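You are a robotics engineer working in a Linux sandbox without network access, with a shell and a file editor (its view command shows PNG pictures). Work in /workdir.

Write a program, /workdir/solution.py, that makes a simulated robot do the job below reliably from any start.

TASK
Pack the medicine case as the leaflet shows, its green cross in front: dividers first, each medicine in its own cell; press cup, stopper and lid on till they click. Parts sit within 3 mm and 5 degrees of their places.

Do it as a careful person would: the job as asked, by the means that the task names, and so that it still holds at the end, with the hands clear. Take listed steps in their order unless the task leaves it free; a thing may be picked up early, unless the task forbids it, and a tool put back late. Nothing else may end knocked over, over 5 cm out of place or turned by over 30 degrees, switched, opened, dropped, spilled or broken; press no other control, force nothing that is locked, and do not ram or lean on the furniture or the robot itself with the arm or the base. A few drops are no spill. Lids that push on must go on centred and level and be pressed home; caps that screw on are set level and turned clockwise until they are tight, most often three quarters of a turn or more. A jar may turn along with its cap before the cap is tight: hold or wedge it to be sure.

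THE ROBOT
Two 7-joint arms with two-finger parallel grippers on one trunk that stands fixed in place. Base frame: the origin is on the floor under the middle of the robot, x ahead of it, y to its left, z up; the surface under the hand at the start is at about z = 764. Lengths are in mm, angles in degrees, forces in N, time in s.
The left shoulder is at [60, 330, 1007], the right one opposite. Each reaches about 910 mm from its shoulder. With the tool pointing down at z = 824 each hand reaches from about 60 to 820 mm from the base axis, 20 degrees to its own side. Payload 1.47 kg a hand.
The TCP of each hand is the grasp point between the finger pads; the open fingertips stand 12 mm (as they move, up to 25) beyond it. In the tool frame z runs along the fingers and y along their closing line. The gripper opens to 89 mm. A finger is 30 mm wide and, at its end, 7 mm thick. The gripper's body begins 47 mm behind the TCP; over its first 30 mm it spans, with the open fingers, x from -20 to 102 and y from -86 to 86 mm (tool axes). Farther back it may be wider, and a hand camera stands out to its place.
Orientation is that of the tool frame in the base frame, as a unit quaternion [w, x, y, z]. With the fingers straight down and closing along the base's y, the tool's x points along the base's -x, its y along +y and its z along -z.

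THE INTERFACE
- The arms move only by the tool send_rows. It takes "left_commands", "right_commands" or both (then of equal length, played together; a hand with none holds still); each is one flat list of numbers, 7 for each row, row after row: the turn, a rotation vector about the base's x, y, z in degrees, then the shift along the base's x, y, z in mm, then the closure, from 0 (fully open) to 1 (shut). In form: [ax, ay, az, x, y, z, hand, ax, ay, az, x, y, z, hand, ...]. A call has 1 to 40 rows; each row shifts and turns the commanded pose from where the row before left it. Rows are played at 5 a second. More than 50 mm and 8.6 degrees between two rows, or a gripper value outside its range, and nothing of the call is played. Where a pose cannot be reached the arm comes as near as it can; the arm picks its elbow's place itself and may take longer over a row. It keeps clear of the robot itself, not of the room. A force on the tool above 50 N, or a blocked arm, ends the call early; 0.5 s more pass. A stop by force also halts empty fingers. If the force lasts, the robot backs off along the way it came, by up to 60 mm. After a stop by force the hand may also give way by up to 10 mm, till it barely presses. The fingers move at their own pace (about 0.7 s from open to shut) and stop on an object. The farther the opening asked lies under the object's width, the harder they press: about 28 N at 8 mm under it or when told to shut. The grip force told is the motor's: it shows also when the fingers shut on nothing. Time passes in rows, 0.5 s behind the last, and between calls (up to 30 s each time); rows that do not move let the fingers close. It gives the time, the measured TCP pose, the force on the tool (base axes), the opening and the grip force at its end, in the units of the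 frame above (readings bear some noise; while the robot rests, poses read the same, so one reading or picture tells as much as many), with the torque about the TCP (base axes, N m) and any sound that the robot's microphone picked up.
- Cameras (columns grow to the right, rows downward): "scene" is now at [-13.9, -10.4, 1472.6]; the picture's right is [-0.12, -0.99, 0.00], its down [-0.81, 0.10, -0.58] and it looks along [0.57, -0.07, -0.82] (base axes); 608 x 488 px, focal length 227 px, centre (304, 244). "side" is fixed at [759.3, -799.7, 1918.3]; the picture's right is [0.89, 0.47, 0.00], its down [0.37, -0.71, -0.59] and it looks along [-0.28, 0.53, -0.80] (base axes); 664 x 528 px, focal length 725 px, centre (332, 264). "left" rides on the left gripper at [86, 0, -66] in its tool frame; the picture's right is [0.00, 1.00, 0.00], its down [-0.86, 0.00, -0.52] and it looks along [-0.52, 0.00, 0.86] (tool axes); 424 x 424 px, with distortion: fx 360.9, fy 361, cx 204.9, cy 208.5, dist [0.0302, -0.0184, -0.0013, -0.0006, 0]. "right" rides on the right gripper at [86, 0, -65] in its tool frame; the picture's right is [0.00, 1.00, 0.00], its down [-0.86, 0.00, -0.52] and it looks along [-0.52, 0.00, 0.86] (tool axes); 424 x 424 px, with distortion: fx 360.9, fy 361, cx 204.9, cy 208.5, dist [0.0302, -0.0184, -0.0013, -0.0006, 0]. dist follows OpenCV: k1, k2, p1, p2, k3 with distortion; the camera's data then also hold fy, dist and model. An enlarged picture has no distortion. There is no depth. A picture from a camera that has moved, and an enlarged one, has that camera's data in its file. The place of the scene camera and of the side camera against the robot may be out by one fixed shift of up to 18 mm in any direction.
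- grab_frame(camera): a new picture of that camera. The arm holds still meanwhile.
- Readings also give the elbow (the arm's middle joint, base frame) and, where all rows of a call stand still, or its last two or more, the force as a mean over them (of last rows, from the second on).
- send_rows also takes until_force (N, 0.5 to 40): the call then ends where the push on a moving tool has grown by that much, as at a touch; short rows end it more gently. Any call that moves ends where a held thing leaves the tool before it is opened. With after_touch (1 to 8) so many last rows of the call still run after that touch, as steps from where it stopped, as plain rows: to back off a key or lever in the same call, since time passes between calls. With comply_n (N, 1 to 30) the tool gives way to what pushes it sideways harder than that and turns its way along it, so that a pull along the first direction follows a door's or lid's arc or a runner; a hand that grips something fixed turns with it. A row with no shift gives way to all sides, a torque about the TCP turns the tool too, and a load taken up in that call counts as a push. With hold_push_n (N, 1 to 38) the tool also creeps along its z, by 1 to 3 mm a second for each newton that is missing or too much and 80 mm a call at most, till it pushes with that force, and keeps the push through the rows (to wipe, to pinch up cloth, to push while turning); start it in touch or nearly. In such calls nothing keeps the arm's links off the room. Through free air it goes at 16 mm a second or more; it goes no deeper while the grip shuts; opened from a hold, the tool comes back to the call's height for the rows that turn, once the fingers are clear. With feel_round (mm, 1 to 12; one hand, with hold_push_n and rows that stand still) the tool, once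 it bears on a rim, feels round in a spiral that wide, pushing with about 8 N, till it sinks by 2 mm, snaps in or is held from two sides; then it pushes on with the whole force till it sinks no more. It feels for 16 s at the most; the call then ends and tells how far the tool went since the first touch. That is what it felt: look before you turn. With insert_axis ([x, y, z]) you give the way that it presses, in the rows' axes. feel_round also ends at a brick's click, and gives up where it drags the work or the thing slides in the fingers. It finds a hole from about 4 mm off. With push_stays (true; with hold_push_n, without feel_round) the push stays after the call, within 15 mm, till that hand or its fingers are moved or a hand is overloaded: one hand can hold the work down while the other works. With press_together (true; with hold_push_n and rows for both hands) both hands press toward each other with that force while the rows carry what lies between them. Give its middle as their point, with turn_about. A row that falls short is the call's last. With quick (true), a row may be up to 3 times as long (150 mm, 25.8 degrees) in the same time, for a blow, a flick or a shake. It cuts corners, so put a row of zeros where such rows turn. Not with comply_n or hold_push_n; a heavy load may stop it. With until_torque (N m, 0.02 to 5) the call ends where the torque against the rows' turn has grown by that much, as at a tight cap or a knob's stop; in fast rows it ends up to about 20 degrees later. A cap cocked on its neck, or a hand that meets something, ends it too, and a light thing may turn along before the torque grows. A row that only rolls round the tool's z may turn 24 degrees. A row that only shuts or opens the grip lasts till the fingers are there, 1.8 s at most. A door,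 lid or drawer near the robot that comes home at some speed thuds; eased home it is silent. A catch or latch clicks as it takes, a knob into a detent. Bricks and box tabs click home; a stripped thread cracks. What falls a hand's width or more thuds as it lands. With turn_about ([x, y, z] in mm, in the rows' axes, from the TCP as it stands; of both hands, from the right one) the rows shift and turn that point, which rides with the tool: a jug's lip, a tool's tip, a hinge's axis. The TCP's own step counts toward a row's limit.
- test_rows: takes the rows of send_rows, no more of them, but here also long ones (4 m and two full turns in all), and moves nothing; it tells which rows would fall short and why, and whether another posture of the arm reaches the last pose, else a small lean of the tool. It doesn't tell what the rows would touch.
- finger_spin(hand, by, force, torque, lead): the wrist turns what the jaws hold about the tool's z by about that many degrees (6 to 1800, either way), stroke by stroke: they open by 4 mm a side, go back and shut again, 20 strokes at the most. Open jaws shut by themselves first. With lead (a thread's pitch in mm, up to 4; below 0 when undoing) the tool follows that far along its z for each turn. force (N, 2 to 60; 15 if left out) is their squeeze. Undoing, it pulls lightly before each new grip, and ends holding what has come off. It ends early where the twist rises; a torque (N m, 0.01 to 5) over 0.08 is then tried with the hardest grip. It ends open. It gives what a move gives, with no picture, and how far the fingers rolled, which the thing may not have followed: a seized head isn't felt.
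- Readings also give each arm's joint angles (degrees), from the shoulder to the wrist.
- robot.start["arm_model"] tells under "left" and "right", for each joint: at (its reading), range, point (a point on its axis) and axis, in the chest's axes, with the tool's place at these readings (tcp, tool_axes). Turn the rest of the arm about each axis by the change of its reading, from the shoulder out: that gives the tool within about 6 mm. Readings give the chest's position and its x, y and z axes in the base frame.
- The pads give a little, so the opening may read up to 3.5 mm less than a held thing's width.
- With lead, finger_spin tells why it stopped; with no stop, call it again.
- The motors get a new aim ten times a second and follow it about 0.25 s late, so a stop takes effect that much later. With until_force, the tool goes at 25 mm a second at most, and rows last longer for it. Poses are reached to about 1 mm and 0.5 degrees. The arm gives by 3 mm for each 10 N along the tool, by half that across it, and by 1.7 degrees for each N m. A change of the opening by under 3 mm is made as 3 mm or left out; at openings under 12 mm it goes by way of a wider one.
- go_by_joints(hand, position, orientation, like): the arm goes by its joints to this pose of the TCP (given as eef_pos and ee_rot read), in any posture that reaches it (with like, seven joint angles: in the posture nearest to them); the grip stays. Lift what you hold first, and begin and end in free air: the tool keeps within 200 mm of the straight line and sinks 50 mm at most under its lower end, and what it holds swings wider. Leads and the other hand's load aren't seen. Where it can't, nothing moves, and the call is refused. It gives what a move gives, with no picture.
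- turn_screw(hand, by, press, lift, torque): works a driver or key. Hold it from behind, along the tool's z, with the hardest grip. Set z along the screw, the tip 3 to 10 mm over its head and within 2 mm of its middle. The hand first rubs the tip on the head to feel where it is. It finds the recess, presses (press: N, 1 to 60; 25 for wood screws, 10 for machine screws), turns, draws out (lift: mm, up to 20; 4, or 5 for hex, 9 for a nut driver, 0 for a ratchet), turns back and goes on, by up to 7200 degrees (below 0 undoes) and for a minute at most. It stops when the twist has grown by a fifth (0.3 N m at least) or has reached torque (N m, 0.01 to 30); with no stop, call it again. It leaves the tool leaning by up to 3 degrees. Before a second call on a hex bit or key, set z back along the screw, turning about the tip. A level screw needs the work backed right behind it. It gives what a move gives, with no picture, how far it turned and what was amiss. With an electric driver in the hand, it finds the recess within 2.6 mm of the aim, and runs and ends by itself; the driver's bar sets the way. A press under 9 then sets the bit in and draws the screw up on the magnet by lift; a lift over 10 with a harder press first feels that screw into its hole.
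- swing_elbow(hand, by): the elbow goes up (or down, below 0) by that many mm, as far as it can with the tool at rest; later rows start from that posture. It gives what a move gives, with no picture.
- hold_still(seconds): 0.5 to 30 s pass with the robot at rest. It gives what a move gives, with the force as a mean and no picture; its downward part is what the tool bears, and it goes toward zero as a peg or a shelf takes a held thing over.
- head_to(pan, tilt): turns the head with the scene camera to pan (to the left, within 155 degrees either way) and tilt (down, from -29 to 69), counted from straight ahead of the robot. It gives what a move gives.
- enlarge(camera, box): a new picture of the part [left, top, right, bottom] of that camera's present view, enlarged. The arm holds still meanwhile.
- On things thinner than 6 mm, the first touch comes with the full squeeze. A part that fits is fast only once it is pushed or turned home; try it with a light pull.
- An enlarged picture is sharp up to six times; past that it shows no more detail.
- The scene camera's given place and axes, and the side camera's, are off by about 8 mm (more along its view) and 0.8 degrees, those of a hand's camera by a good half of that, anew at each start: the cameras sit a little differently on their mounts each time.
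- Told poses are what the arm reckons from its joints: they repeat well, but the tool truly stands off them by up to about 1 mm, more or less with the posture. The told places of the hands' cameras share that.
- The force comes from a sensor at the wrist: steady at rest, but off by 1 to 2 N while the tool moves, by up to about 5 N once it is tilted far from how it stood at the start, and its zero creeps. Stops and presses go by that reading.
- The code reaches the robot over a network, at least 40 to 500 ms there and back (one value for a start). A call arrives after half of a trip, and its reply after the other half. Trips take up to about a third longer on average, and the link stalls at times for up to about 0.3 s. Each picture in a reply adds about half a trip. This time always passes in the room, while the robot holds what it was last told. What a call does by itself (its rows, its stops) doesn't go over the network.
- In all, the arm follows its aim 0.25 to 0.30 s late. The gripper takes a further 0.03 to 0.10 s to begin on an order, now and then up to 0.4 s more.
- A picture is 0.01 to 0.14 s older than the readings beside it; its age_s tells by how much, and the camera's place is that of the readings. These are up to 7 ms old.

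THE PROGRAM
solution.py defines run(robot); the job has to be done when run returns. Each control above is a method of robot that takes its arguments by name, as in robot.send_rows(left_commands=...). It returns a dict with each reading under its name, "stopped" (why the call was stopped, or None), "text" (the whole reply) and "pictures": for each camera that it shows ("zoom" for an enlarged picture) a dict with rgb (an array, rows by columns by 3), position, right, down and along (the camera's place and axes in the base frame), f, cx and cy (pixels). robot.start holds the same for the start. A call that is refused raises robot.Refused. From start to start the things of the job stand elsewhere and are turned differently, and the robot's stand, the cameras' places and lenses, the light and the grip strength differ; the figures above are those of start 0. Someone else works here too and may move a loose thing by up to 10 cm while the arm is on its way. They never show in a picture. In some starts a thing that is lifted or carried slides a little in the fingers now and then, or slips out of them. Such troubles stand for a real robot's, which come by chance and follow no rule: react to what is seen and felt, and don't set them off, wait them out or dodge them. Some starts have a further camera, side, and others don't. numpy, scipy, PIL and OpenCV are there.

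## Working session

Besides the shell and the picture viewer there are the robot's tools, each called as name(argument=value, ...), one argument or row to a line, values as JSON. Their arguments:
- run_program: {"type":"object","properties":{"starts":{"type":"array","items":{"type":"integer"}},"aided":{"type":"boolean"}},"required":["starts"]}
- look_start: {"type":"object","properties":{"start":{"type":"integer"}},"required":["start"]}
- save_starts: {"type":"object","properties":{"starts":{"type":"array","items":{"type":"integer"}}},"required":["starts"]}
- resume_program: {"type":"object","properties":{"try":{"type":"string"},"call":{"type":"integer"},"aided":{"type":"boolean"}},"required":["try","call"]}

Start 0 reads:
t: 0.0
left_eef_pos: [385.1, 72.2, 1072.2]
left_ee_rot: [0.0, 0.0, 1.0, 0.0]
left_wrist_force: [0.0, 0.0, 0.0]
left_wrist_torque: [0.0, 0.0, 0.0]
left_gripper_width: 88.8
left_gripper_force: 0.1
left_joint angles: [39.9, -12.5, -1.3, 112.9, -0.3, 79.6, -141.3]
left_elbow: [51.0, 338.9, 1304.1]
right_eef_pos: [353.9, -166.4, 1103.1]
right_ee_rot: [-0.001, 0.0, 1.0, -0.001]
right_wrist_force: [0.0, 0.0, 0.0]
right_wrist_torque: [0.0, 0.0, 0.0]
right_gripper_width: 88.8
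right_gripper_force: 0.0
right_joint angles: [63.8, -30.6, -24.9, 119.7, -12.4, 88.6, -137.7]
right_elbow: [32.0, -436.7, 1284.0]
chest position: [0.1, 0.1, 1007.2]
chest axes: [[1.0, 0.0, 0.0], [0.0, 1.0, 0.0], [0.0, 0.0, 1.0]]
head pan, tilt: [-6.8, 54.8]
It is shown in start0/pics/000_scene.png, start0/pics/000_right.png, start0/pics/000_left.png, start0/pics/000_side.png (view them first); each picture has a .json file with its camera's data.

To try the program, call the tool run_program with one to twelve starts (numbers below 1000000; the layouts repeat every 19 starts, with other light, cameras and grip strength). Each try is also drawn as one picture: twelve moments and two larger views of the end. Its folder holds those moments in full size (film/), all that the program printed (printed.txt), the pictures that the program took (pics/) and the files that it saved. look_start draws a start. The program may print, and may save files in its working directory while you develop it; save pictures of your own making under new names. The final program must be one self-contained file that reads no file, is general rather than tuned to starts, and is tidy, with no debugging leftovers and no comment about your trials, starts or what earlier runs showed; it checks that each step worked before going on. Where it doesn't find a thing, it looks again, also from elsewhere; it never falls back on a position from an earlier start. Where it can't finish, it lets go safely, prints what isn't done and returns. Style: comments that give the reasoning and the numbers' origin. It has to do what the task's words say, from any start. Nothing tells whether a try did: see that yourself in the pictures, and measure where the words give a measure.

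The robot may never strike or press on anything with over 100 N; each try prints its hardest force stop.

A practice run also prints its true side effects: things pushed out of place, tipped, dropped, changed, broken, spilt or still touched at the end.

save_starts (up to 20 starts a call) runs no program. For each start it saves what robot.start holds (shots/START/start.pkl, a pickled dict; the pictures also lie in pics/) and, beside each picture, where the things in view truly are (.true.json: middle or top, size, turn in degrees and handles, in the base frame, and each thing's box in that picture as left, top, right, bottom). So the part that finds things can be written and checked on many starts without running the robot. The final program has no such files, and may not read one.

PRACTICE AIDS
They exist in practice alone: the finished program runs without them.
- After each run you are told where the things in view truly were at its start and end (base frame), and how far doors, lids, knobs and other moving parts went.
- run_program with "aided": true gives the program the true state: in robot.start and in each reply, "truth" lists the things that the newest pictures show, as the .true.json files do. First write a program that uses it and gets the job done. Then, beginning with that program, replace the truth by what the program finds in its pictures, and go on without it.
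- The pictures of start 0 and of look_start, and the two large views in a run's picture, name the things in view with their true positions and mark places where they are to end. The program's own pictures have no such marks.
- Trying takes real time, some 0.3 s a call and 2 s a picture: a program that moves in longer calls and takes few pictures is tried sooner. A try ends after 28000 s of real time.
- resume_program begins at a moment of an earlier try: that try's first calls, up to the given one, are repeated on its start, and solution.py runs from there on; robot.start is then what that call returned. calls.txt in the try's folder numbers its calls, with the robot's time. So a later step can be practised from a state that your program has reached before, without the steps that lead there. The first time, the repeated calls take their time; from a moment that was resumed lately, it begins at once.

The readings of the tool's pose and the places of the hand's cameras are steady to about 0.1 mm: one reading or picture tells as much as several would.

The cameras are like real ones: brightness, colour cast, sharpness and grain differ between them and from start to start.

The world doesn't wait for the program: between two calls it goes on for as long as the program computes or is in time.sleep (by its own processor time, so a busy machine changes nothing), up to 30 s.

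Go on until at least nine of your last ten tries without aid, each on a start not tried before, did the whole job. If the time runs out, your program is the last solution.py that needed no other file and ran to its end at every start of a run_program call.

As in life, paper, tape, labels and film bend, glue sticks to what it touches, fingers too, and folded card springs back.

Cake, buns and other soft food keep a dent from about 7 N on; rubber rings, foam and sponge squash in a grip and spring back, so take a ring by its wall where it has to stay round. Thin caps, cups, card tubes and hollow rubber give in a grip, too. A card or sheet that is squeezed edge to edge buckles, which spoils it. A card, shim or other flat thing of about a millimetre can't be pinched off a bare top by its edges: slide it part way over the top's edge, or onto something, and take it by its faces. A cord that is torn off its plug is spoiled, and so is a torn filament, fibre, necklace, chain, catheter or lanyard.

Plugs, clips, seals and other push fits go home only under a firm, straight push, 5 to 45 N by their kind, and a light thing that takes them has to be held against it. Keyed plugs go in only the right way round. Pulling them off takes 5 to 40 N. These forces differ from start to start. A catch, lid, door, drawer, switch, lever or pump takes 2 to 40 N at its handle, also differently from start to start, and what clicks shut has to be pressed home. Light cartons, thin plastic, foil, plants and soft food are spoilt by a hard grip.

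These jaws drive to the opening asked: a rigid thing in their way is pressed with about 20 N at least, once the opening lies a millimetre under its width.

```bash
cd /workdir; ls -laR . | head -60; cat start0/pics/*.json; nproc; free -g; python3 -c "import cv2,scipy,numpy,sys;print(cv2.__version__,scipy.__version__,numpy.__version__,sys.version)"; pip list 2>/dev/null
```

```text
.:
total 16
drwxr-xr-x  4 agent agent 4096 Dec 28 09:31 .
drwxr-xr-x 22 root  root  4096 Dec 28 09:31 ..
drwxr-xr-x  2 agent agent 4096 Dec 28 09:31 pics
drwxr-xr-x  3 agent agent 4096 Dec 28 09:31 start0

./pics:
total 8
drwxr-xr-x 2 agent agent 4096 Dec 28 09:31 .
drwxr-xr-x 4 agent agent 4096 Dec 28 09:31 ..

./start0:
total 12
drwxr-xr-x 3 agent agent 4096 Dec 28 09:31 .
drwxr-xr-x 4 agent agent 4096 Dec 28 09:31 ..
drwxr-xr-x 2 agent agent 4096 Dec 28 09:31 pics

./start0/pics:
total 1528
drwxr-xr-x 2 agent agent   4096 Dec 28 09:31 .
drwxr-xr-x 3 agent agent   4096 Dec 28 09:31 ..
-rw-r--r-- 1 agent agent    272 Jan  1  1970 000_left.json
-rw-r--r-- 1 agent agent 214499 Jan  1  1970 000_left.png
-rw-r--r-- 1 agent agent    276 Jan  1  1970 000_right.json
-rw-r--r-- 1 agent agent 264586 Jan  1  1970 000_right.png
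-rw-r--r-- 1 agent agent    197 Jan  1  1970 000_scene.json
-rw-r--r-- 1 agent agent 479477 Jan  1  1970 000_scene.png
-rw-r--r-- 1 agent agent    194 Jan  1  1970 000_side.json
-rw-r--r-- 1 agent agent 571954 Jan  1  1970 000_side.png
{"position": [299.1, 72.8, 1137.8], "right": [-0.0005, 1.0, -0.0006], "down": [0.8555, 0.0008, 0.518], "along": [0.518, -0.0002, -0.8555], "f": 360.9, "cx": 204.9, "cy": 208.5, "fy": 361.0, "dist": [0.0302, -0.0184, -0.0013, -0.0006, 0], "model": "radial", "age_s": 0.031}{"position": [268.4, -165.5, 1169.5], "right": [-0.0006, 1.0, -0.0022], "down": [0.8562, 0.0016, 0.5165], "along": [0.5166, -0.0016, -0.8562], "f": 360.9, "cx": 204.9, "cy": 208.5, "fy": 361.0, "dist": [0.0302, -0.0184, -0.0013, -0.0006, 0], "model": "radial", "age_s": 0.044}{"position": [-13.9, -10.4, 1472.6], "right": [-0.1177, -0.9931, 0.0], "down": [-0.8116, 0.0962, -0.5762], "along": [0.5722, -0.0678, -0.8173], "f": 227.4, "cx": 304.0, "cy": 244.0, "age_s": 0.043}{"position": [759.3, -799.7, 1918.3], "right": [0.885, 0.4655, 0.0], "down": [0.3745, -0.712, -0.5939], "along": [-0.2765, 0.5257, -0.8045], "f": 725.3, "cx": 332.0, "cy": 264.0, "age_s": 0.047}2
               total        used        free      shared  buff/cache   available
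Mem:               3           0           3           0           0           3
Swap:              0           0           0
4.12.0 1.16.1 2.3.5 3.13.15 (main, Aug  5 2026, 12:25:43) [GCC 15.3.0]
```

View /workdir/start0/pics/000_scene.png

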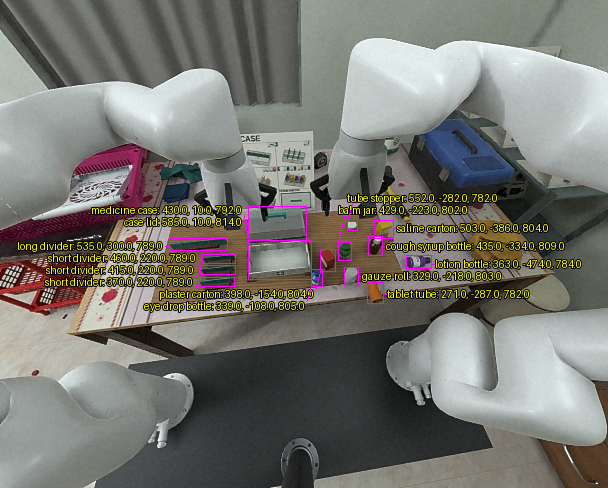

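View /workdir/start0/pics/000_right.png

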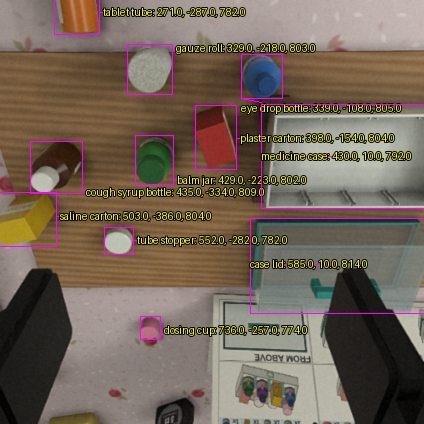

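View /workdir/start0/pics/000_left.png

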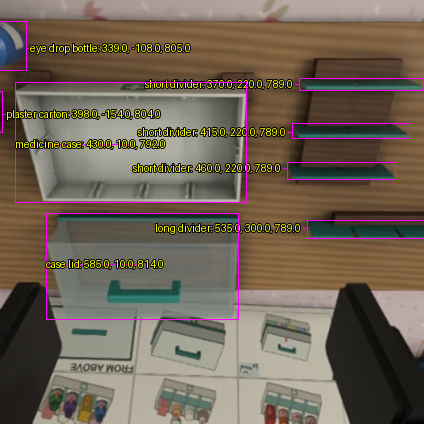

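View /workdir/start0/pics/000_side.png

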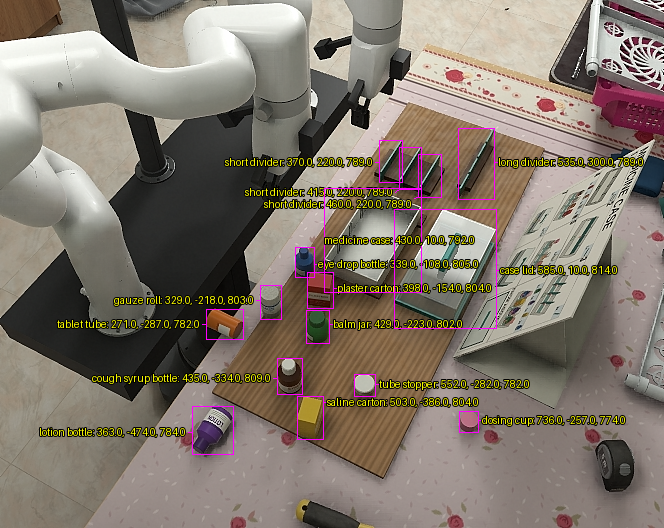

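save_starts(
  starts=[0,1,2,3,4,5,6,7,8,9,10,11,12,13,14,15,16,17,18],
)

```text
shots/0: start.pkl, pics/000_scene.true.json, pics/000_right.true.json, pics/000_left.true.json, pics/000_side.true.json
shots/1: start.pkl, pics/000_scene.true.json, pics/000_right.true.json, pics/000_left.true.json, pics/000_side.true.json
shots/2: start.pkl, pics/000_scene.true.json, pics/000_right.true.json, pics/000_left.true.json, pics/000_side.true.json
shots/3: start.pkl, pics/000_scene.true.json, pics/000_right.true.json, pics/000_left.true.json, pics/000_side.true.json
shots/4: start.pkl, pics/000_scene.true.json, pics/000_right.true.json, pics/000_left.true.json, pics/000_side.true.json
shots/5: start.pkl, pics/000_scene.true.json, pics/000_right.true.json, pics/000_left.true.json, pics/000_side.true.json
shots/6: start.pkl, pics/000_scene.true.json, pics/000_right.true.json, pics/000_left.true.json, pics/000_side.true.json
shots/7: start.pkl, pics/000_scene.true.json, pics/000_right.true.json, pics/000_left.true.json, pics/000_side.true.json
shots/8: start.pkl, pics/000_scene.true.json, pics/000_right.true.json, pics/000_left.true.json, pics/000_side.true.json
shots/9: start.pkl, pics/000_scene.true.json, pics/000_right.true.json, pics/000_left.true.json, pics/000_side.true.json
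shots/10: start.pkl, pics/000_scene.true.json, pics/000_right.true.json, pics/000_left.true.json, pics/000_side.true.json
shots/11: start.pkl, pics/000_scene.true.json, pics/000_right.true.json, pics/000_left.true.json, pics/000_side.true.json
shots/12: start.pkl, pics/000_scene.true.json, pics/000_right.true.json, pics/000_left.true.json, pics/000_side.true.json
shots/13: start.pkl, pics/000_scene.true.json, pics/000_right.true.json, pics/000_left.true.json, pics/000_side.true.json
shots/14: start.pkl, pics/000_scene.true.json, pics/000_right.true.json, pics/000_left.true.json, pics/000_side.true.json
shots/15: start.pkl, pics/000_scene.true.json, pics/000_right.true.json, pics/000_left.true.json, pics/000_side.true.json
shots/16: start.pkl, pics/000_scene.true.json, pics/000_right.true.json, pics/000_left.true.json, pics/000_side.true.json
shots/17: start.pkl, pics/000_scene.true.json, pics/000_right.true.json, pics/000_left.true.json, pics/000_side.true.json
shots/18: start.pkl, pics/000_scene.true.json, pics/000_right.true.json, pics/000_left.true.json, pics/000_side.true.json
```

```bash
cd /workdir; ls -la shots/0 shots/0/pics; python3 - <<'E'
import json,pickle
for c in ['scene','right','left','side']:
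    print(c, open(f'shots/0/pics/000_{c}.true.json').read())
s=pickle.load(open('shots/0/start.pkl','rb'))
for k,v in s.items():
    if k=='pictures':
        for c,p in v.items(): print(c,{kk:(vv.shape if kk=='rgb' else vv) for kk,vv in p.items()})
    else: print(k,repr(v))
E
```

```text
shots/0:
total 2968
drwxr-xr-x  3 agent agent    4096 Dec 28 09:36 .
drwxr-xr-x 21 agent agent    4096 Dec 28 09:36 ..
drwxr-xr-x  2 agent agent    4096 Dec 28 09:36 pics
-rw-r--r--  1 agent agent 3025885 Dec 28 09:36 start.pkl

shots/0/pics:
total 1516
drwxr-xr-x 2 agent agent   4096 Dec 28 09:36 .
drwxr-xr-x 3 agent agent   4096 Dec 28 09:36 ..
-rw-r--r-- 1 agent agent    272 Jan  1  1970 000_left.json
-rw-r--r-- 1 agent agent 208033 Jan  1  1970 000_left.png
-rw-r--r-- 1 agent agent   2538 Jan  1  1970 000_left.true.json
-rw-r--r-- 1 agent agent    276 Jan  1  1970 000_right.json
-rw-r--r-- 1 agent agent 257575 Jan  1  1970 000_right.png
-rw-r--r-- 1 agent agent   2626 Jan  1  1970 000_right.true.json
-rw-r--r-- 1 agent agent    197 Jan  1  1970 000_scene.json
-rw-r--r-- 1 agent agent 486820 Jan  1  1970 000_scene.png
-rw-r--r-- 1 agent agent   2752 Jan  1  1970 000_scene.true.json
-rw-r--r-- 1 agent agent    194 Jan  1  1970 000_side.json
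-rw-r--r-- 1 agent agent 553862 Jan  1  1970 000_side.png
-rw-r--r-- 1 agent agent   2781 Jan  1  1970 000_side.true.json
scene {"time_s": 0.0, "things": [{"name": "long divider", "centre": [535.0, 300.0, 789.0], "size": [199.0, 3.0, 34.0], "yaw": -90.0, "tilt": 0, "foot_top_z": [772.0, 806.0], "box": [169, 238, 227, 250]}, {"name": "short divider", "centre": [370.0, 220.0, 789.0], "size": [105.0, 3.0, 34.0], "yaw": -90.0, "tilt": 0, "foot_top_z": [772.0, 806.0], "box": [199, 277, 234, 286]}, {"name": "short divider", "centre": [415.0, 220.0, 789.0], "size": [105.0, 3.0, 34.0], "yaw": -90.0, "tilt": 0, "foot_top_z": [772.0, 806.0], "box": [200, 265, 235, 274]}, {"name": "short divider", "centre": [460.0, 220.0, 789.0], "size": [105.0, 3.0, 34.0], "yaw": -90.0, "tilt": 0, "foot_top_z": [772.0, 806.0], "box": [202, 254, 235, 263]}, {"name": "cough syrup bottle", "centre": [435.0, -334.0, 809.0], "size": [40.0, 40.0, 74.0], "yaw": 59.0, "tilt": 0, "foot_top_z": [772.0, 846.0], "box": [368, 236, 382, 255]}, {"name": "gauze roll", "centre": [329.0, -218.0, 803.0], "size": [36.0, 36.0, 62.0], "yaw": 16.0, "tilt": 0, "foot_top_z": [772.0, 834.0], "box": [344, 267, 358, 285]}, {"name": "tablet tube", "centre": [271.0, -287.0, 782.0], "size": [36.0, 36.0, 58.0], "yaw": -90.0, "tilt": 90, "foot_top_z": [757.0, 807.0], "box": [367, 282, 383, 303]}, {"name": "plaster carton", "centre": [398.0, -154.0, 804.0], "size": [31.0, 42.0, 64.0], "yaw": -71.0, "tilt": 0, "foot_top_z": [772.0, 836.0], "box": [320, 249, 335, 271]}, {"name": "eye drop bottle", "centre": [339.0, -108.0, 805.0], "size": [35.0, 35.0, 66.0], "yaw": -80.0, "tilt": 0, "foot_top_z": [772.0, 838.0], "box": [311, 269, 322, 286]}, {"name": "saline carton", "centre": [503.0, -386.0, 804.0], "size": [31.0, 42.0, 64.0], "yaw":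 -167.0, "tilt": 0, "foot_top_z": [772.0, 836.0], "box": [374, 220, 393, 238]}, {"name": "lotion bottle", "centre": [363.0, -474.0, 784.0], "size": [40.0, 40.0, 76.0], "yaw": 180.0, "tilt": 90, "foot_top_z": [760.0, 807.0], "box": [406, 255, 431, 268]}, {"name": "balm jar", "centre": [429.0, -223.0, 802.0], "size": [40.0, 40.0, 60.0], "yaw": -107.0, "tilt": 0, "foot_top_z": [772.0, 832.0], "box": [338, 242, 351, 260]}, {"name": "dosing cup", "centre": [736.0, -257.0, 774.0], "size": [29.0, 29.0, 20.0], "yaw": 136.0, "tilt": 0, "foot_top_z": [764.0, 783.0]}, {"name": "tube stopper", "centre": [552.0, -282.0, 782.0], "size": [36.0, 36.0, 20.0], "yaw": 141.0, "tilt": 0, "foot_top_z": [772.0, 792.0], "box": [347, 221, 357, 230]}, {"name": "case lid", "centre": [585.0, 10.0, 814.0], "size": [214.0, 120.0, 84.0], "yaw": -90.0, "tilt": 0, "foot_top_z": [772.0, 856.0], "box": [248, 206, 306, 243]}, {"name": "medicine case", "centre": [430.0, 10.0, 792.0], "size": [206.0, 112.0, 40.0], "yaw": -90.0, "tilt": 0, "foot_top_z": [772.0, 812.0], "box": [248, 240, 311, 279]}]}
right {"time_s": 0.0, "things": [{"name": "long divider", "centre": [535.0, 300.0, 789.0], "size": [199.0, 3.0, 34.0], "yaw": -90.0, "tilt": 0, "foot_top_z": [772.0, 806.0]}, {"name": "short divider", "centre": [370.0, 220.0, 789.0], "size": [105.0, 3.0, 34.0], "yaw": -90.0, "tilt": 0, "foot_top_z": [772.0, 806.0]}, {"name": "short divider", "centre": [415.0, 220.0, 789.0], "size": [105.0, 3.0, 34.0], "yaw": -90.0, "tilt": 0, "foot_top_z": [772.0, 806.0]}, {"name": "short divider", "centre": [460.0, 220.0, 789.0], "size": [105.0, 3.0, 34.0], "yaw": -90.0, "tilt": 0, "foot_top_z": [772.0, 806.0]}, {"name": "cough syrup bottle", "centre": [435.0, -334.0, 809.0], "size": [40.0, 40.0, 74.0], "yaw": 59.0, "tilt": 0, "foot_top_z":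 [772.0, 846.0], "box": [30, 141, 82, 193]}, {"name": "gauze roll", "centre": [329.0, -218.0, 803.0], "size": [36.0, 36.0, 62.0], "yaw": 16.0, "tilt": 0, "foot_top_z": [772.0, 834.0], "box": [127, 44, 172, 94]}, {"name": "tablet tube", "centre": [271.0, -287.0, 782.0], "size": [36.0, 36.0, 58.0], "yaw": -90.0, "tilt": 90, "foot_top_z": [757.0, 807.0], "box": [54, -13, 99, 34]}, {"name": "plaster carton", "centre": [398.0, -154.0, 804.0], "size": [31.0, 42.0, 64.0], "yaw": -71.0, "tilt": 0, "foot_top_z": [772.0, 836.0], "box": [195, 105, 236, 169]}, {"name": "eye drop bottle", "centre": [339.0, -108.0, 805.0], "size": [35.0, 35.0, 66.0], "yaw": -80.0, "tilt": 0, "foot_top_z": [772.0, 838.0], "box": [241, 54, 282, 98]}, {"name": "saline carton", "centre": [503.0, -386.0, 804.0], "size": [31.0, 42.0, 64.0], "yaw": -167.0, "tilt": 0, "foot_top_z": [772.0, 836.0], "box": [-10, 192, 56, 246]}, {"name": "lotion bottle", "centre": [363.0, -474.0, 784.0], "size": [40.0, 40.0, 76.0], "yaw": 180.0, "tilt": 90, "foot_top_z": [760.0, 807.0]}, {"name": "balm jar", "centre": [429.0, -223.0, 802.0], "size": [40.0, 40.0, 60.0], "yaw": -107.0, "tilt": 0, "foot_top_z": [772.0, 832.0], "box": [135, 135, 173, 184]}, {"name": "dosing cup", "centre": [736.0, -257.0, 774.0], "size": [29.0, 29.0, 20.0], "yaw": 136.0, "tilt": 0, "foot_top_z": [764.0, 783.0], "box": [140, 316, 160, 339]}, {"name": "tube stopper", "centre": [552.0, -282.0, 782.0], "size": [36.0, 36.0, 20.0], "yaw": 141.0, "tilt": 0, "foot_top_z": [772.0, 792.0], "box": [104, 227, 133, 254]}, {"name": "case lid", "centre": [585.0, 10.0, 814.0], "size": [214.0, 120.0, 84.0], "yaw": -90.0, "tilt": 0, "foot_top_z": [772.0, 856.0], "box": [250, 218, 425, 313]}, {"name": "medicine case", "centre": [430.0, 10.0, 792.0], "size": [206.0, 112.0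, 40.0], "yaw": -90.0, "tilt": 0, "foot_top_z": [772.0, 812.0], "box": [261, 104, 426, 208]}]}
left {"time_s": 0.0, "things": [{"name": "long divider", "centre": [535.0, 300.0, 789.0], "size": [199.0, 3.0, 34.0], "yaw": -90.0, "tilt": 0, "foot_top_z": [772.0, 806.0], "box": [307, 220, 425, 238]}, {"name": "short divider", "centre": [370.0, 220.0, 789.0], "size": [105.0, 3.0, 34.0], "yaw": -90.0, "tilt": 0, "foot_top_z": [772.0, 806.0], "box": [299, 78, 423, 90]}, {"name": "short divider", "centre": [415.0, 220.0, 789.0], "size": [105.0, 3.0, 34.0], "yaw": -90.0, "tilt": 0, "foot_top_z": [772.0, 806.0], "box": [292, 123, 409, 138]}, {"name": "short divider", "centre": [460.0, 220.0, 789.0], "size": [105.0, 3.0, 34.0], "yaw": -90.0, "tilt": 0, "foot_top_z": [772.0, 806.0], "box": [287, 162, 395, 179]}, {"name": "cough syrup bottle", "centre": [435.0, -334.0, 809.0], "size": [40.0, 40.0, 74.0], "yaw": 59.0, "tilt": 0, "foot_top_z": [772.0, 846.0]}, {"name": "gauze roll", "centre": [329.0, -218.0, 803.0], "size": [36.0, 36.0, 62.0], "yaw": 16.0, "tilt": 0, "foot_top_z": [772.0, 834.0]}, {"name": "tablet tube", "centre": [271.0, -287.0, 782.0], "size": [36.0, 36.0, 58.0], "yaw": -90.0, "tilt": 90, "foot_top_z": [757.0, 807.0]}, {"name": "plaster carton", "centre": [398.0, -154.0, 804.0], "size": [31.0, 42.0, 64.0], "yaw": -71.0, "tilt": 0, "foot_top_z": [772.0, 836.0], "box": [-17, 91, 2, 132]}, {"name": "eye drop bottle", "centre": [339.0, -108.0, 805.0], "size": [35.0, 35.0, 66.0], "yaw": -80.0, "tilt": 0, "foot_top_z": [772.0, 838.0], "box": [-17, 21, 26, 70]}, {"name": "saline carton", "centre": [503.0, -386.0, 804.0], "size": [31.0, 42.0, 64.0], "yaw": -167.0, "tilt": 0, "foot_top_z": [772.0, 836.0]}, {"name": "lotion bottle", "centre": [363.0, -474.0, 784.0], "size": [40.0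, 40.0, 76.0], "yaw": 180.0, "tilt": 90, "foot_top_z": [760.0, 807.0]}, {"name": "balm jar", "centre": [429.0, -223.0, 802.0], "size": [40.0, 40.0, 60.0], "yaw": -107.0, "tilt": 0, "foot_top_z": [772.0, 832.0]}, {"name": "dosing cup", "centre": [736.0, -257.0, 774.0], "size": [29.0, 29.0, 20.0], "yaw": 136.0, "tilt": 0, "foot_top_z": [764.0, 783.0]}, {"name": "tube stopper", "centre": [552.0, -282.0, 782.0], "size": [36.0, 36.0, 20.0], "yaw": 141.0, "tilt": 0, "foot_top_z": [772.0, 792.0]}, {"name": "case lid", "centre": [585.0, 10.0, 814.0], "size": [214.0, 120.0, 84.0], "yaw": -90.0, "tilt": 0, "foot_top_z": [772.0, 856.0], "box": [46, 213, 238, 319]}, {"name": "medicine case", "centre": [430.0, 10.0, 792.0], "size": [206.0, 112.0, 40.0], "yaw": -90.0, "tilt": 0, "foot_top_z": [772.0, 812.0], "box": [15, 82, 246, 202]}]}
side {"time_s": 0.0, "things": [{"name": "long divider", "centre": [535.0, 300.0, 789.0], "size": [199.0, 3.0, 34.0], "yaw": -90.0, "tilt": 0, "foot_top_z": [772.0, 806.0], "box": [458, 128, 494, 199]}, {"name": "short divider", "centre": [370.0, 220.0, 789.0], "size": [105.0, 3.0, 34.0], "yaw": -90.0, "tilt": 0, "foot_top_z": [772.0, 806.0], "box": [379, 140, 402, 182]}, {"name": "short divider", "centre": [415.0, 220.0, 789.0], "size": [105.0, 3.0, 34.0], "yaw": -90.0, "tilt": 0, "foot_top_z": [772.0, 806.0], "box": [399, 147, 421, 189]}, {"name": "short divider", "centre": [460.0, 220.0, 789.0], "size": [105.0, 3.0, 34.0], "yaw": -90.0, "tilt": 0, "foot_top_z": [772.0, 806.0], "box": [418, 154, 441, 197]}, {"name": "cough syrup bottle", "centre": [435.0, -334.0, 809.0], "size": [40.0, 40.0, 74.0], "yaw": 59.0, "tilt": 0, "foot_top_z": [772.0, 846.0], "box": [277, 358, 302, 394]}, {"name": "gauze roll", "centre": [329.0, -218.0, 803.0], "size": [36.0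, 36.0, 62.0], "yaw": 16.0, "tilt": 0, "foot_top_z": [772.0, 834.0], "box": [260, 285, 281, 319]}, {"name": "tablet tube", "centre": [271.0, -287.0, 782.0], "size": [36.0, 36.0, 58.0], "yaw": -90.0, "tilt": 90, "foot_top_z": [757.0, 807.0], "box": [206, 309, 243, 339]}, {"name": "plaster carton", "centre": [398.0, -154.0, 804.0], "size": [31.0, 42.0, 64.0], "yaw": -71.0, "tilt": 0, "foot_top_z": [772.0, 836.0], "box": [307, 272, 333, 308]}, {"name": "eye drop bottle", "centre": [339.0, -108.0, 805.0], "size": [35.0, 35.0, 66.0], "yaw": -80.0, "tilt": 0, "foot_top_z": [772.0, 838.0], "box": [295, 247, 314, 277]}, {"name": "saline carton", "centre": [503.0, -386.0, 804.0], "size": [31.0, 42.0, 64.0], "yaw": -167.0, "tilt": 0, "foot_top_z": [772.0, 836.0], "box": [297, 396, 323, 439]}, {"name": "lotion bottle", "centre": [363.0, -474.0, 784.0], "size": [40.0, 40.0, 76.0], "yaw": 180.0, "tilt": 90, "foot_top_z": [760.0, 807.0], "box": [192, 406, 233, 454]}, {"name": "balm jar", "centre": [429.0, -223.0, 802.0], "size": [40.0, 40.0, 60.0], "yaw": -107.0, "tilt": 0, "foot_top_z": [772.0, 832.0], "box": [306, 310, 329, 343]}, {"name": "dosing cup", "centre": [736.0, -257.0, 774.0], "size": [29.0, 29.0, 20.0], "yaw": 136.0, "tilt": 0, "foot_top_z": [764.0, 783.0], "box": [459, 411, 478, 432]}, {"name": "tube stopper", "centre": [552.0, -282.0, 782.0], "size": [36.0, 36.0, 20.0], "yaw": 141.0, "tilt": 0, "foot_top_z": [772.0, 792.0], "box": [354, 374, 375, 396]}, {"name": "case lid", "centre": [585.0, 10.0, 814.0], "size": [214.0, 120.0, 84.0], "yaw": -90.0, "tilt": 0, "foot_top_z": [772.0, 856.0], "box": [394, 209, 496, 328]}, {"name": "medicine case", "centre": [430.0, 10.0, 792.0], "size": [206.0, 112.0, 40.0], "yaw": -90.0, "tilt": 0, "foot_top_z": [772.0, 812.0], "box": [324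, 188, 421, 292]}]}
stopped None
text 't: 0.0\nleft_eef_pos: [385.1, 72.2, 1072.2]\nleft_ee_rot: [0.0, 0.0, 1.0, 0.0]\nleft_wrist_force: [0.0, 0.0, 0.0]\nleft_wrist_torque: [0.0, 0.0, 0.0]\nleft_gripper_width: 88.8\nleft_gripper_force: 0.1\nleft_joint angles: [39.9, -12.5, -1.3, 112.9, -0.3, 79.6, -141.3]\nleft_elbow: [51.0, 338.9, 1304.1]\nright_eef_pos: [353.9, -166.4, 1103.1]\nright_ee_rot: [-0.001, 0.0, 1.0, -0.001]\nright_wrist_force: [0.0, 0.0, 0.0]\nright_wrist_torque: [0.0, 0.0, 0.0]\nright_gripper_width: 88.8\nright_gripper_force: 0.0\nright_joint angles: [63.8, -30.6, -24.9, 119.7, -12.4, 88.6, -137.7]\nright_elbow: [32.0, -436.7, 1284.0]\nchest position: [0.1, 0.1, 1007.2]\nchest axes: [[1.0, 0.0, 0.0], [0.0, 1.0, 0.0], [0.0, 0.0, 1.0]]\nhead pan, tilt: [-6.8, 54.8]'
t 0.0
left_eef_pos [385.1, 72.2, 1072.2]
left_ee_rot [0.0, 0.0, 1.0, 0.0]
left_wrist_force [0.0, 0.0, 0.0]
left_wrist_torque [0.0, 0.0, 0.0]
left_gripper_width 88.8
left_gripper_force 0.1
left_joint angles [39.9, -12.5, -1.3, 112.9, -0.3, 79.6, -141.3]
left_elbow [51.0, 338.9, 1304.1]
right_eef_pos [353.9, -166.4, 1103.1]
right_ee_rot [-0.001, 0.0, 1.0, -0.001]
right_wrist_force [0.0, 0.0, 0.0]
right_wrist_torque [0.0, 0.0, 0.0]
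right_gripper_width 88.8
right_gripper_force 0.0
right_joint angles [63.8, -30.6, -24.9, 119.7, -12.4, 88.6, -137.7]
right_elbow [32.0, -436.7, 1284.0]
chest position [0.1, 0.1, 1007.2]
chest axes [[1.0, 0.0, 0.0], [0.0, 1.0, 0.0], [0.0, 0.0, 1.0]]
head pan, tilt [-6.8, 54.8]
scene {'position': array([ -13.9,  -10.4, 1472.6]), 'right': array([-0.1177, -0.9931,  0.    ]), 'down': array([-0.8116,  0.0962, -0.5762]), 'along': array([ 0.5722, -0.0678, -0.8173]), 'f': 227.4, 'cx': 304.0, 'cy': 244.0, 'age_s': 0.043, 'rgb': (488, 608, 3)}
right {'position': array([ 268.4, -165.5, 1169.5]), 'right': array([-6.0e-04,  1.0e+00, -2.2e-03]), 'down': array([0.8562, 0.0016, 0.5165]), 'along': array([ 0.5166, -0.0016, -0.8562]), 'f': 360.9, 'cx': 204.9, 'cy': 208.5, 'fy': 361.0, 'dist': array([ 0.0302, -0.0184, -0.0013, -0.0006,  0.    ]), 'model': 'radial', 'age_s': 0.044, 'rgb': (424, 424, 3)}
left {'position': array([ 299.1,   72.8, 1137.8]), 'right': array([-5.e-04,  1.e+00, -6.e-04]), 'down': array([8.555e-01, 8.000e-04, 5.180e-01]), 'along': array([ 5.180e-01, -2.000e-04, -8.555e-01]), 'f': 360.9, 'cx': 204.9, 'cy': 208.5, 'fy': 361.0, 'dist': array([ 0.0302, -0.0184, -0.0013, -0.0006,  0.    ]), 'model': 'radial', 'age_s': 0.031, 'rgb': (424, 424, 3)}
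side {'position': array([ 759.3, -799.7, 1918.3]), 'right': array([0.885 , 0.4655, 0.    ]), 'down': array([ 0.3745, -0.712 , -0.5939]), 'along': array([-0.2765,  0.5257, -0.8045]), 'f': 725.3, 'cx': 332.0, 'cy': 264.0, 'age_s': 0.047, 'rgb': (528, 664, 3)}
arm_model {'left': {'at': [39.9, -12.54, -1.29, 112.91, -0.29, 79.57, -141.3], 'range': [[-175.0, 175.0], [-116.0, 118.0], [-175.0, 175.0], [-3.0, 181.0], [-175.0, 175.0], [-95.0, 178.0], [-175.0, 175.0]], 'point': [[60.0, 330.0, 0.0], [60.0, 330.0, 0.0], [11.2, 370.8, 286.0], [51.3, 338.8, 297.4], [325.4, 119.8, 312.0], [325.4, 119.8, 312.0], [384.8, 72.3, 215.0]], 'axis': [[0.0, 0.0, -1.0], [0.6414, 0.7672, 0.0], [0.1666, -0.1393, -0.9761], [0.6244, 0.7811, -0.0049], [-0.7678, 0.6149, 0.1801], [0.6251, 0.7805, 0.0001], [-0.0009, 0.0005, 1.0]], 'slides': [False, False, False, False, False, False, False], 'tcp': [384.9, 72.2, 65.2], 'tool_axes': [[-1.0, -0.0002, -0.0009], [-0.0002, 1.0, -0.0005], [0.0009, -0.0005, -1.0]]}, 'right': {'at': [63.79, -30.56, -24.94, 119.73, -12.43, 88.59, -137.73], 'range': [[-175.0, 175.0], [-116.0, 118.0], [-175.0, 175.0], [-3.0, 181.0], [-175.0, 175.0], [-95.0, 178.0], [-175.0, 175.0]], 'point': [[60.0, -330.0, 0.0], [60.0, -330.0, 0.0], [-5.8, -463.6, 252.3], [32.2, -436.6, 276.5], [298.1, -217.1, 343.0], [298.1, -217.1, 343.0], [354.2, -166.2, 245.9]], 'axis': [[0.0, 0.0, 1.0], [-0.8972, 0.4417, 0.0], [-0.2245, -0.4561, 0.8611], [-0.6531, 0.7263, 0.2144], [0.7393, 0.6728, -0.0267], [-0.6731, 0.7396, -0.0008], [-0.001, -0.002, -1.0]], 'slides': [False, False, False, False, False, False, False], 'tcp': [354.0, -166.5, 96.1], 'tool_axes': [[-1.0, -0.0006, 0.001], [-0.0006, 1.0, -0.002], [-0.001, -0.002, -1.0]]}}
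```

```bash
cd /workdir; python3 - <<'E'
import json,pickle
for i in range(19):
    s=pickle.load(open(f'shots/{i}/start.pkl','rb'))
    print('== start',i, list(s['pictures']), s['left_eef_pos'], s['right_eef_pos'], s['left_ee_rot'],s['right_ee_rot'],s['chest position'],s['head pan, tilt'], s['left_gripper_width'])
    print('   ', {c:(p['rgb'].shape[:2],p['f']) for c,p in s['pictures'].items()})
    t=json.load(open(f'shots/{i}/pics/000_scene.true.json'))
    for th in t['things']:
        print('   %-20s'%th['name'],th['centre'],th['size'],th['yaw'],th['tilt'],th['foot_top_z'], {k:v for k,v in th.items() if k not in('name','centre','size','yaw','tilt','foot_top_z','box')} or '')
E
```

```text
== start 0 ['scene', 'right', 'left', 'side'] [385.1, 72.2, 1072.2] [353.9, -166.4, 1103.1] [0.0, 0.0, 1.0, 0.0] [-0.001, 0.0, 1.0, -0.001] [0.1, 0.1, 1007.2] [-6.8, 54.8] 88.8
    {'scene': ((488, 608), 227.4), 'right': ((424, 424), 360.9), 'left': ((424, 424), 360.9), 'side': ((528, 664), 725.3)}
   long divider         [535.0, 300.0, 789.0] [199.0, 3.0, 34.0] -90.0 0 [772.0, 806.0] 
   short divider        [370.0, 220.0, 789.0] [105.0, 3.0, 34.0] -90.0 0 [772.0, 806.0] 
   short divider        [415.0, 220.0, 789.0] [105.0, 3.0, 34.0] -90.0 0 [772.0, 806.0] 
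   short divider        [460.0, 220.0, 789.0] [105.0, 3.0, 34.0] -90.0 0 [772.0, 806.0] 
   cough syrup bottle   [435.0, -334.0, 809.0] [40.0, 40.0, 74.0] 59.0 0 [772.0, 846.0] 
   gauze roll           [329.0, -218.0, 803.0] [36.0, 36.0, 62.0] 16.0 0 [772.0, 834.0] 
   tablet tube          [271.0, -287.0, 782.0] [36.0, 36.0, 58.0] -90.0 90 [757.0, 807.0] 
   plaster carton       [398.0, -154.0, 804.0] [31.0, 42.0, 64.0] -71.0 0 [772.0, 836.0] 
   eye drop bottle      [339.0, -108.0, 805.0] [35.0, 35.0, 66.0] -80.0 0 [772.0, 838.0] 
   saline carton        [503.0, -386.0, 804.0] [31.0, 42.0, 64.0] -167.0 0 [772.0, 836.0] 
   lotion bottle        [363.0, -474.0, 784.0] [40.0, 40.0, 76.0] 180.0 90 [760.0, 807.0] 
   balm jar             [429.0, -223.0, 802.0] [40.0, 40.0, 60.0] -107.0 0 [772.0, 832.0] 
   dosing cup           [736.0, -257.0, 774.0] [29.0, 29.0, 20.0] 136.0 0 [764.0, 783.0] 
   tube stopper         [552.0, -282.0, 782.0] [36.0, 36.0, 20.0] 141.0 0 [772.0, 792.0] 
   case lid             [585.0, 10.0, 814.0] [214.0, 120.0, 84.0] -90.0 0 [772.0, 856.0] 
   medicine case        [430.0, 10.0, 792.0] [206.0, 112.0, 40.0] -90.0 0 [772.0, 812.0] 
== start 1 ['scene', 'right', 'left', 'side'] [385.3, 71.2, 1055.1] [377.3, -325.9, 1081.6] [0.0, 0.0, 1.0, 0.0] [0.0, 0.0, 1.0, 0.0] [-0.0, 0.0, 1007.1] [-13.1, 51.0] 88.8
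    {'scene': ((488, 608), 285.7), 'right': ((424, 424), 360.9), 'left': ((424, 424), 360.9), 'side': ((528, 664), 574.1)}
   long divider         [585.0, 200.0, 789.0] [199.0, 3.0, 34.0] -90.0 0 [772.0, 806.0] 
   short divider        [420.0, 120.0, 789.0] [105.0, 3.0, 34.0] -90.0 0 [772.0, 806.0] 
   short divider        [465.0, 120.0, 789.0] [105.0, 3.0, 34.0] -90.0 0 [772.0, 806.0] 
   short divider        [510.0, 120.0, 789.0] [105.0, 3.0, 34.0] -90.0 0 [772.0, 806.0] 
   cough syrup bottle   [501.0, -508.0, 809.0] [40.0, 40.0, 74.0] 83.0 0 [772.0, 846.0] 
   gauze roll           [376.0, -309.0, 803.0] [36.0, 36.0, 62.0] 67.0 0 [772.0, 834.0] 
   tablet tube          [374.0, -184.0, 801.0] [36.0, 36.0, 58.0] 54.0 0 [772.0, 830.0] 
   plaster carton       [380.0, -505.0, 804.0] [31.0, 42.0, 64.0] -43.0 0 [772.0, 836.0] 
   eye drop bottle      [654.0, -492.0, 805.0] [35.0, 35.0, 66.0] 142.0 0 [772.0, 838.0] 
   saline carton        [356.0, -385.0, 801.0] [31.0, 42.0, 64.0] 63.0 15 [764.0, 839.0] 
   lotion bottle        [531.0, -431.0, 810.0] [40.0, 40.0, 76.0] 2.0 0 [772.0, 848.0] 
   balm jar             [538.0, -245.0, 802.0] [40.0, 40.0, 60.0] 8.0 0 [772.0, 832.0] 
   dosing cup           [601.0, -294.0, 782.0] [29.0, 29.0, 20.0] 26.0 0 [772.0, 791.0] 
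   tube stopper         [708.0, -242.0, 779.0] [36.0, 36.0, 20.0] -36.0 30 [758.0, 801.0] 
   case lid             [635.0, -90.0, 814.0] [214.0, 120.0, 84.0] -90.0 0 [772.0, 856.0] 
   medicine case        [480.0, -90.0, 792.0] [206.0, 112.0, 40.0] -90.0 0 [772.0, 812.0] 
== start 2 ['scene', 'right', 'left', 'side'] [388.3, 54.0, 1083.9] [380.2, -263.2, 1099.5] [0.0, -0.001, 1.0, 0.0] [0.0, 0.0, 1.0, 0.0] [0.1, 0.2, 1006.8] [-7.7, 46.3] 88.8
    {'scene': ((488, 608), 305.5), 'right': ((424, 424), 360.9), 'left': ((424, 424), 360.9), 'side': ((528, 664), 534.2)}
   long divider         [685.0, 200.0, 789.0] [199.0, 3.0, 34.0] -90.0 0 [772.0, 806.0] 
   short divider        [520.0, 120.0, 789.0] [105.0, 3.0, 34.0] -90.0 0 [772.0, 806.0] 
   short divider        [565.0, 120.0, 789.0] [105.0, 3.0, 34.0] -90.0 0 [772.0, 806.0] 
   short divider        [610.0, 120.0, 789.0] [105.0, 3.0, 34.0] -90.0 0 [772.0, 806.0] 
   cough syrup bottle   [646.0, -509.0, 809.0] [40.0, 40.0, 74.0] -142.0 0 [772.0, 846.0] 
   gauze roll           [582.0, -305.0, 803.0] [36.0, 36.0, 62.0] 138.0 0 [772.0, 834.0] 
   tablet tube          [481.0, -407.0, 801.0] [36.0, 36.0, 58.0] -137.0 0 [772.0, 830.0] 
   plaster carton       [664.0, -333.0, 804.0] [31.0, 42.0, 64.0] 134.0 0 [772.0, 836.0] 
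   eye drop bottle      [475.0, -225.0, 805.0] [35.0, 35.0, 66.0] 71.0 0 [772.0, 838.0] 
   saline carton        [613.0, -395.0, 804.0] [31.0, 42.0, 64.0] -109.0 0 [772.0, 836.0] 
   lotion bottle        [645.0, -259.0, 810.0] [40.0, 40.0, 76.0] 7.0 0 [772.0, 848.0] 
   balm jar             [513.0, -319.0, 802.0] [40.0, 40.0, 60.0] -135.0 0 [772.0, 832.0] 
   dosing cup           [786.0, -337.0, 782.0] [29.0, 29.0, 20.0] -23.0 0 [772.0, 791.0] 
   tube stopper         [795.0, -260.0, 782.0] [36.0, 36.0, 20.0] -25.0 0 [772.0, 792.0] 
   case lid             [735.0, -90.0, 814.0] [214.0, 120.0, 84.0] -90.0 0 [772.0, 856.0] 
   medicine case        [580.0, -90.0, 792.0] [206.0, 112.0, 40.0] -90.0 0 [772.0, 812.0] 
== start 3 ['scene', 'right', 'left', 'side'] [391.8, 245.7, 1045.5] [469.6, -644.0, 1017.1] [0.0, 0.001, 1.0, 0.0] [0.0, 0.0, 1.0, 0.0] [0.1, 0.1, 1007.0] [4.3, 48.1] 88.9
    {'scene': ((488, 608), 251.6), 'right': ((424, 424), 360.9), 'left': ((424, 424), 360.9), 'side': ((528, 664), 556.0)}
   long divider         [685.0, 400.0, 789.0] [199.0, 3.0, 34.0] -90.0 0 [772.0, 806.0] 
   short divider        [520.0, 320.0, 789.0] [105.0, 3.0, 34.0] -90.0 0 [772.0, 806.0] 
   short divider        [565.0, 320.0, 789.0] [105.0, 3.0, 34.0] -90.0 0 [772.0, 806.0] 
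   short divider        [610.0, 320.0, 789.0] [105.0, 3.0, 34.0] -90.0 0 [772.0, 806.0] 
   cough syrup bottle   [655.0, -183.0, 809.0] [40.0, 40.0, 74.0] 166.0 0 [772.0, 846.0] 
   gauze roll           [479.0, -193.0, 803.0] [36.0, 36.0, 62.0] -82.0 0 [772.0, 834.0] 
   tablet tube          [486.0, -22.0, 801.0] [36.0, 36.0, 58.0] 127.0 0 [772.0, 830.0] 
   plaster carton       [500.0, -270.0, 804.0] [31.0, 42.0, 64.0] 123.0 0 [772.0, 836.0] 
   eye drop bottle      [718.0, -295.0, 805.0] [35.0, 35.0, 66.0] -169.0 0 [772.0, 838.0] 
   saline carton        [608.0, -278.0, 804.0] [31.0, 42.0, 64.0] 42.0 0 [772.0, 836.0] 
   lotion bottle        [562.0, -146.0, 810.0] [40.0, 40.0, 76.0] -16.0 0 [772.0, 848.0] 
   balm jar             [568.0, -61.0, 802.0] [40.0, 40.0, 60.0] 0.0 0 [772.0, 832.0] 
   dosing cup           [796.0, -168.0, 782.0] [29.0, 29.0, 20.0] 17.0 0 [772.0, 791.0] 
   tube stopper         [692.0, -92.0, 782.0] [36.0, 36.0, 20.0] 166.0 0 [772.0, 792.0] 
   case lid             [735.0, 110.0, 814.0] [214.0, 120.0, 84.0] -90.0 0 [772.0, 856.0] Traceback (most recent call last):
  File "<stdin>", line 8, in <module>
KeyError: 'size'
```

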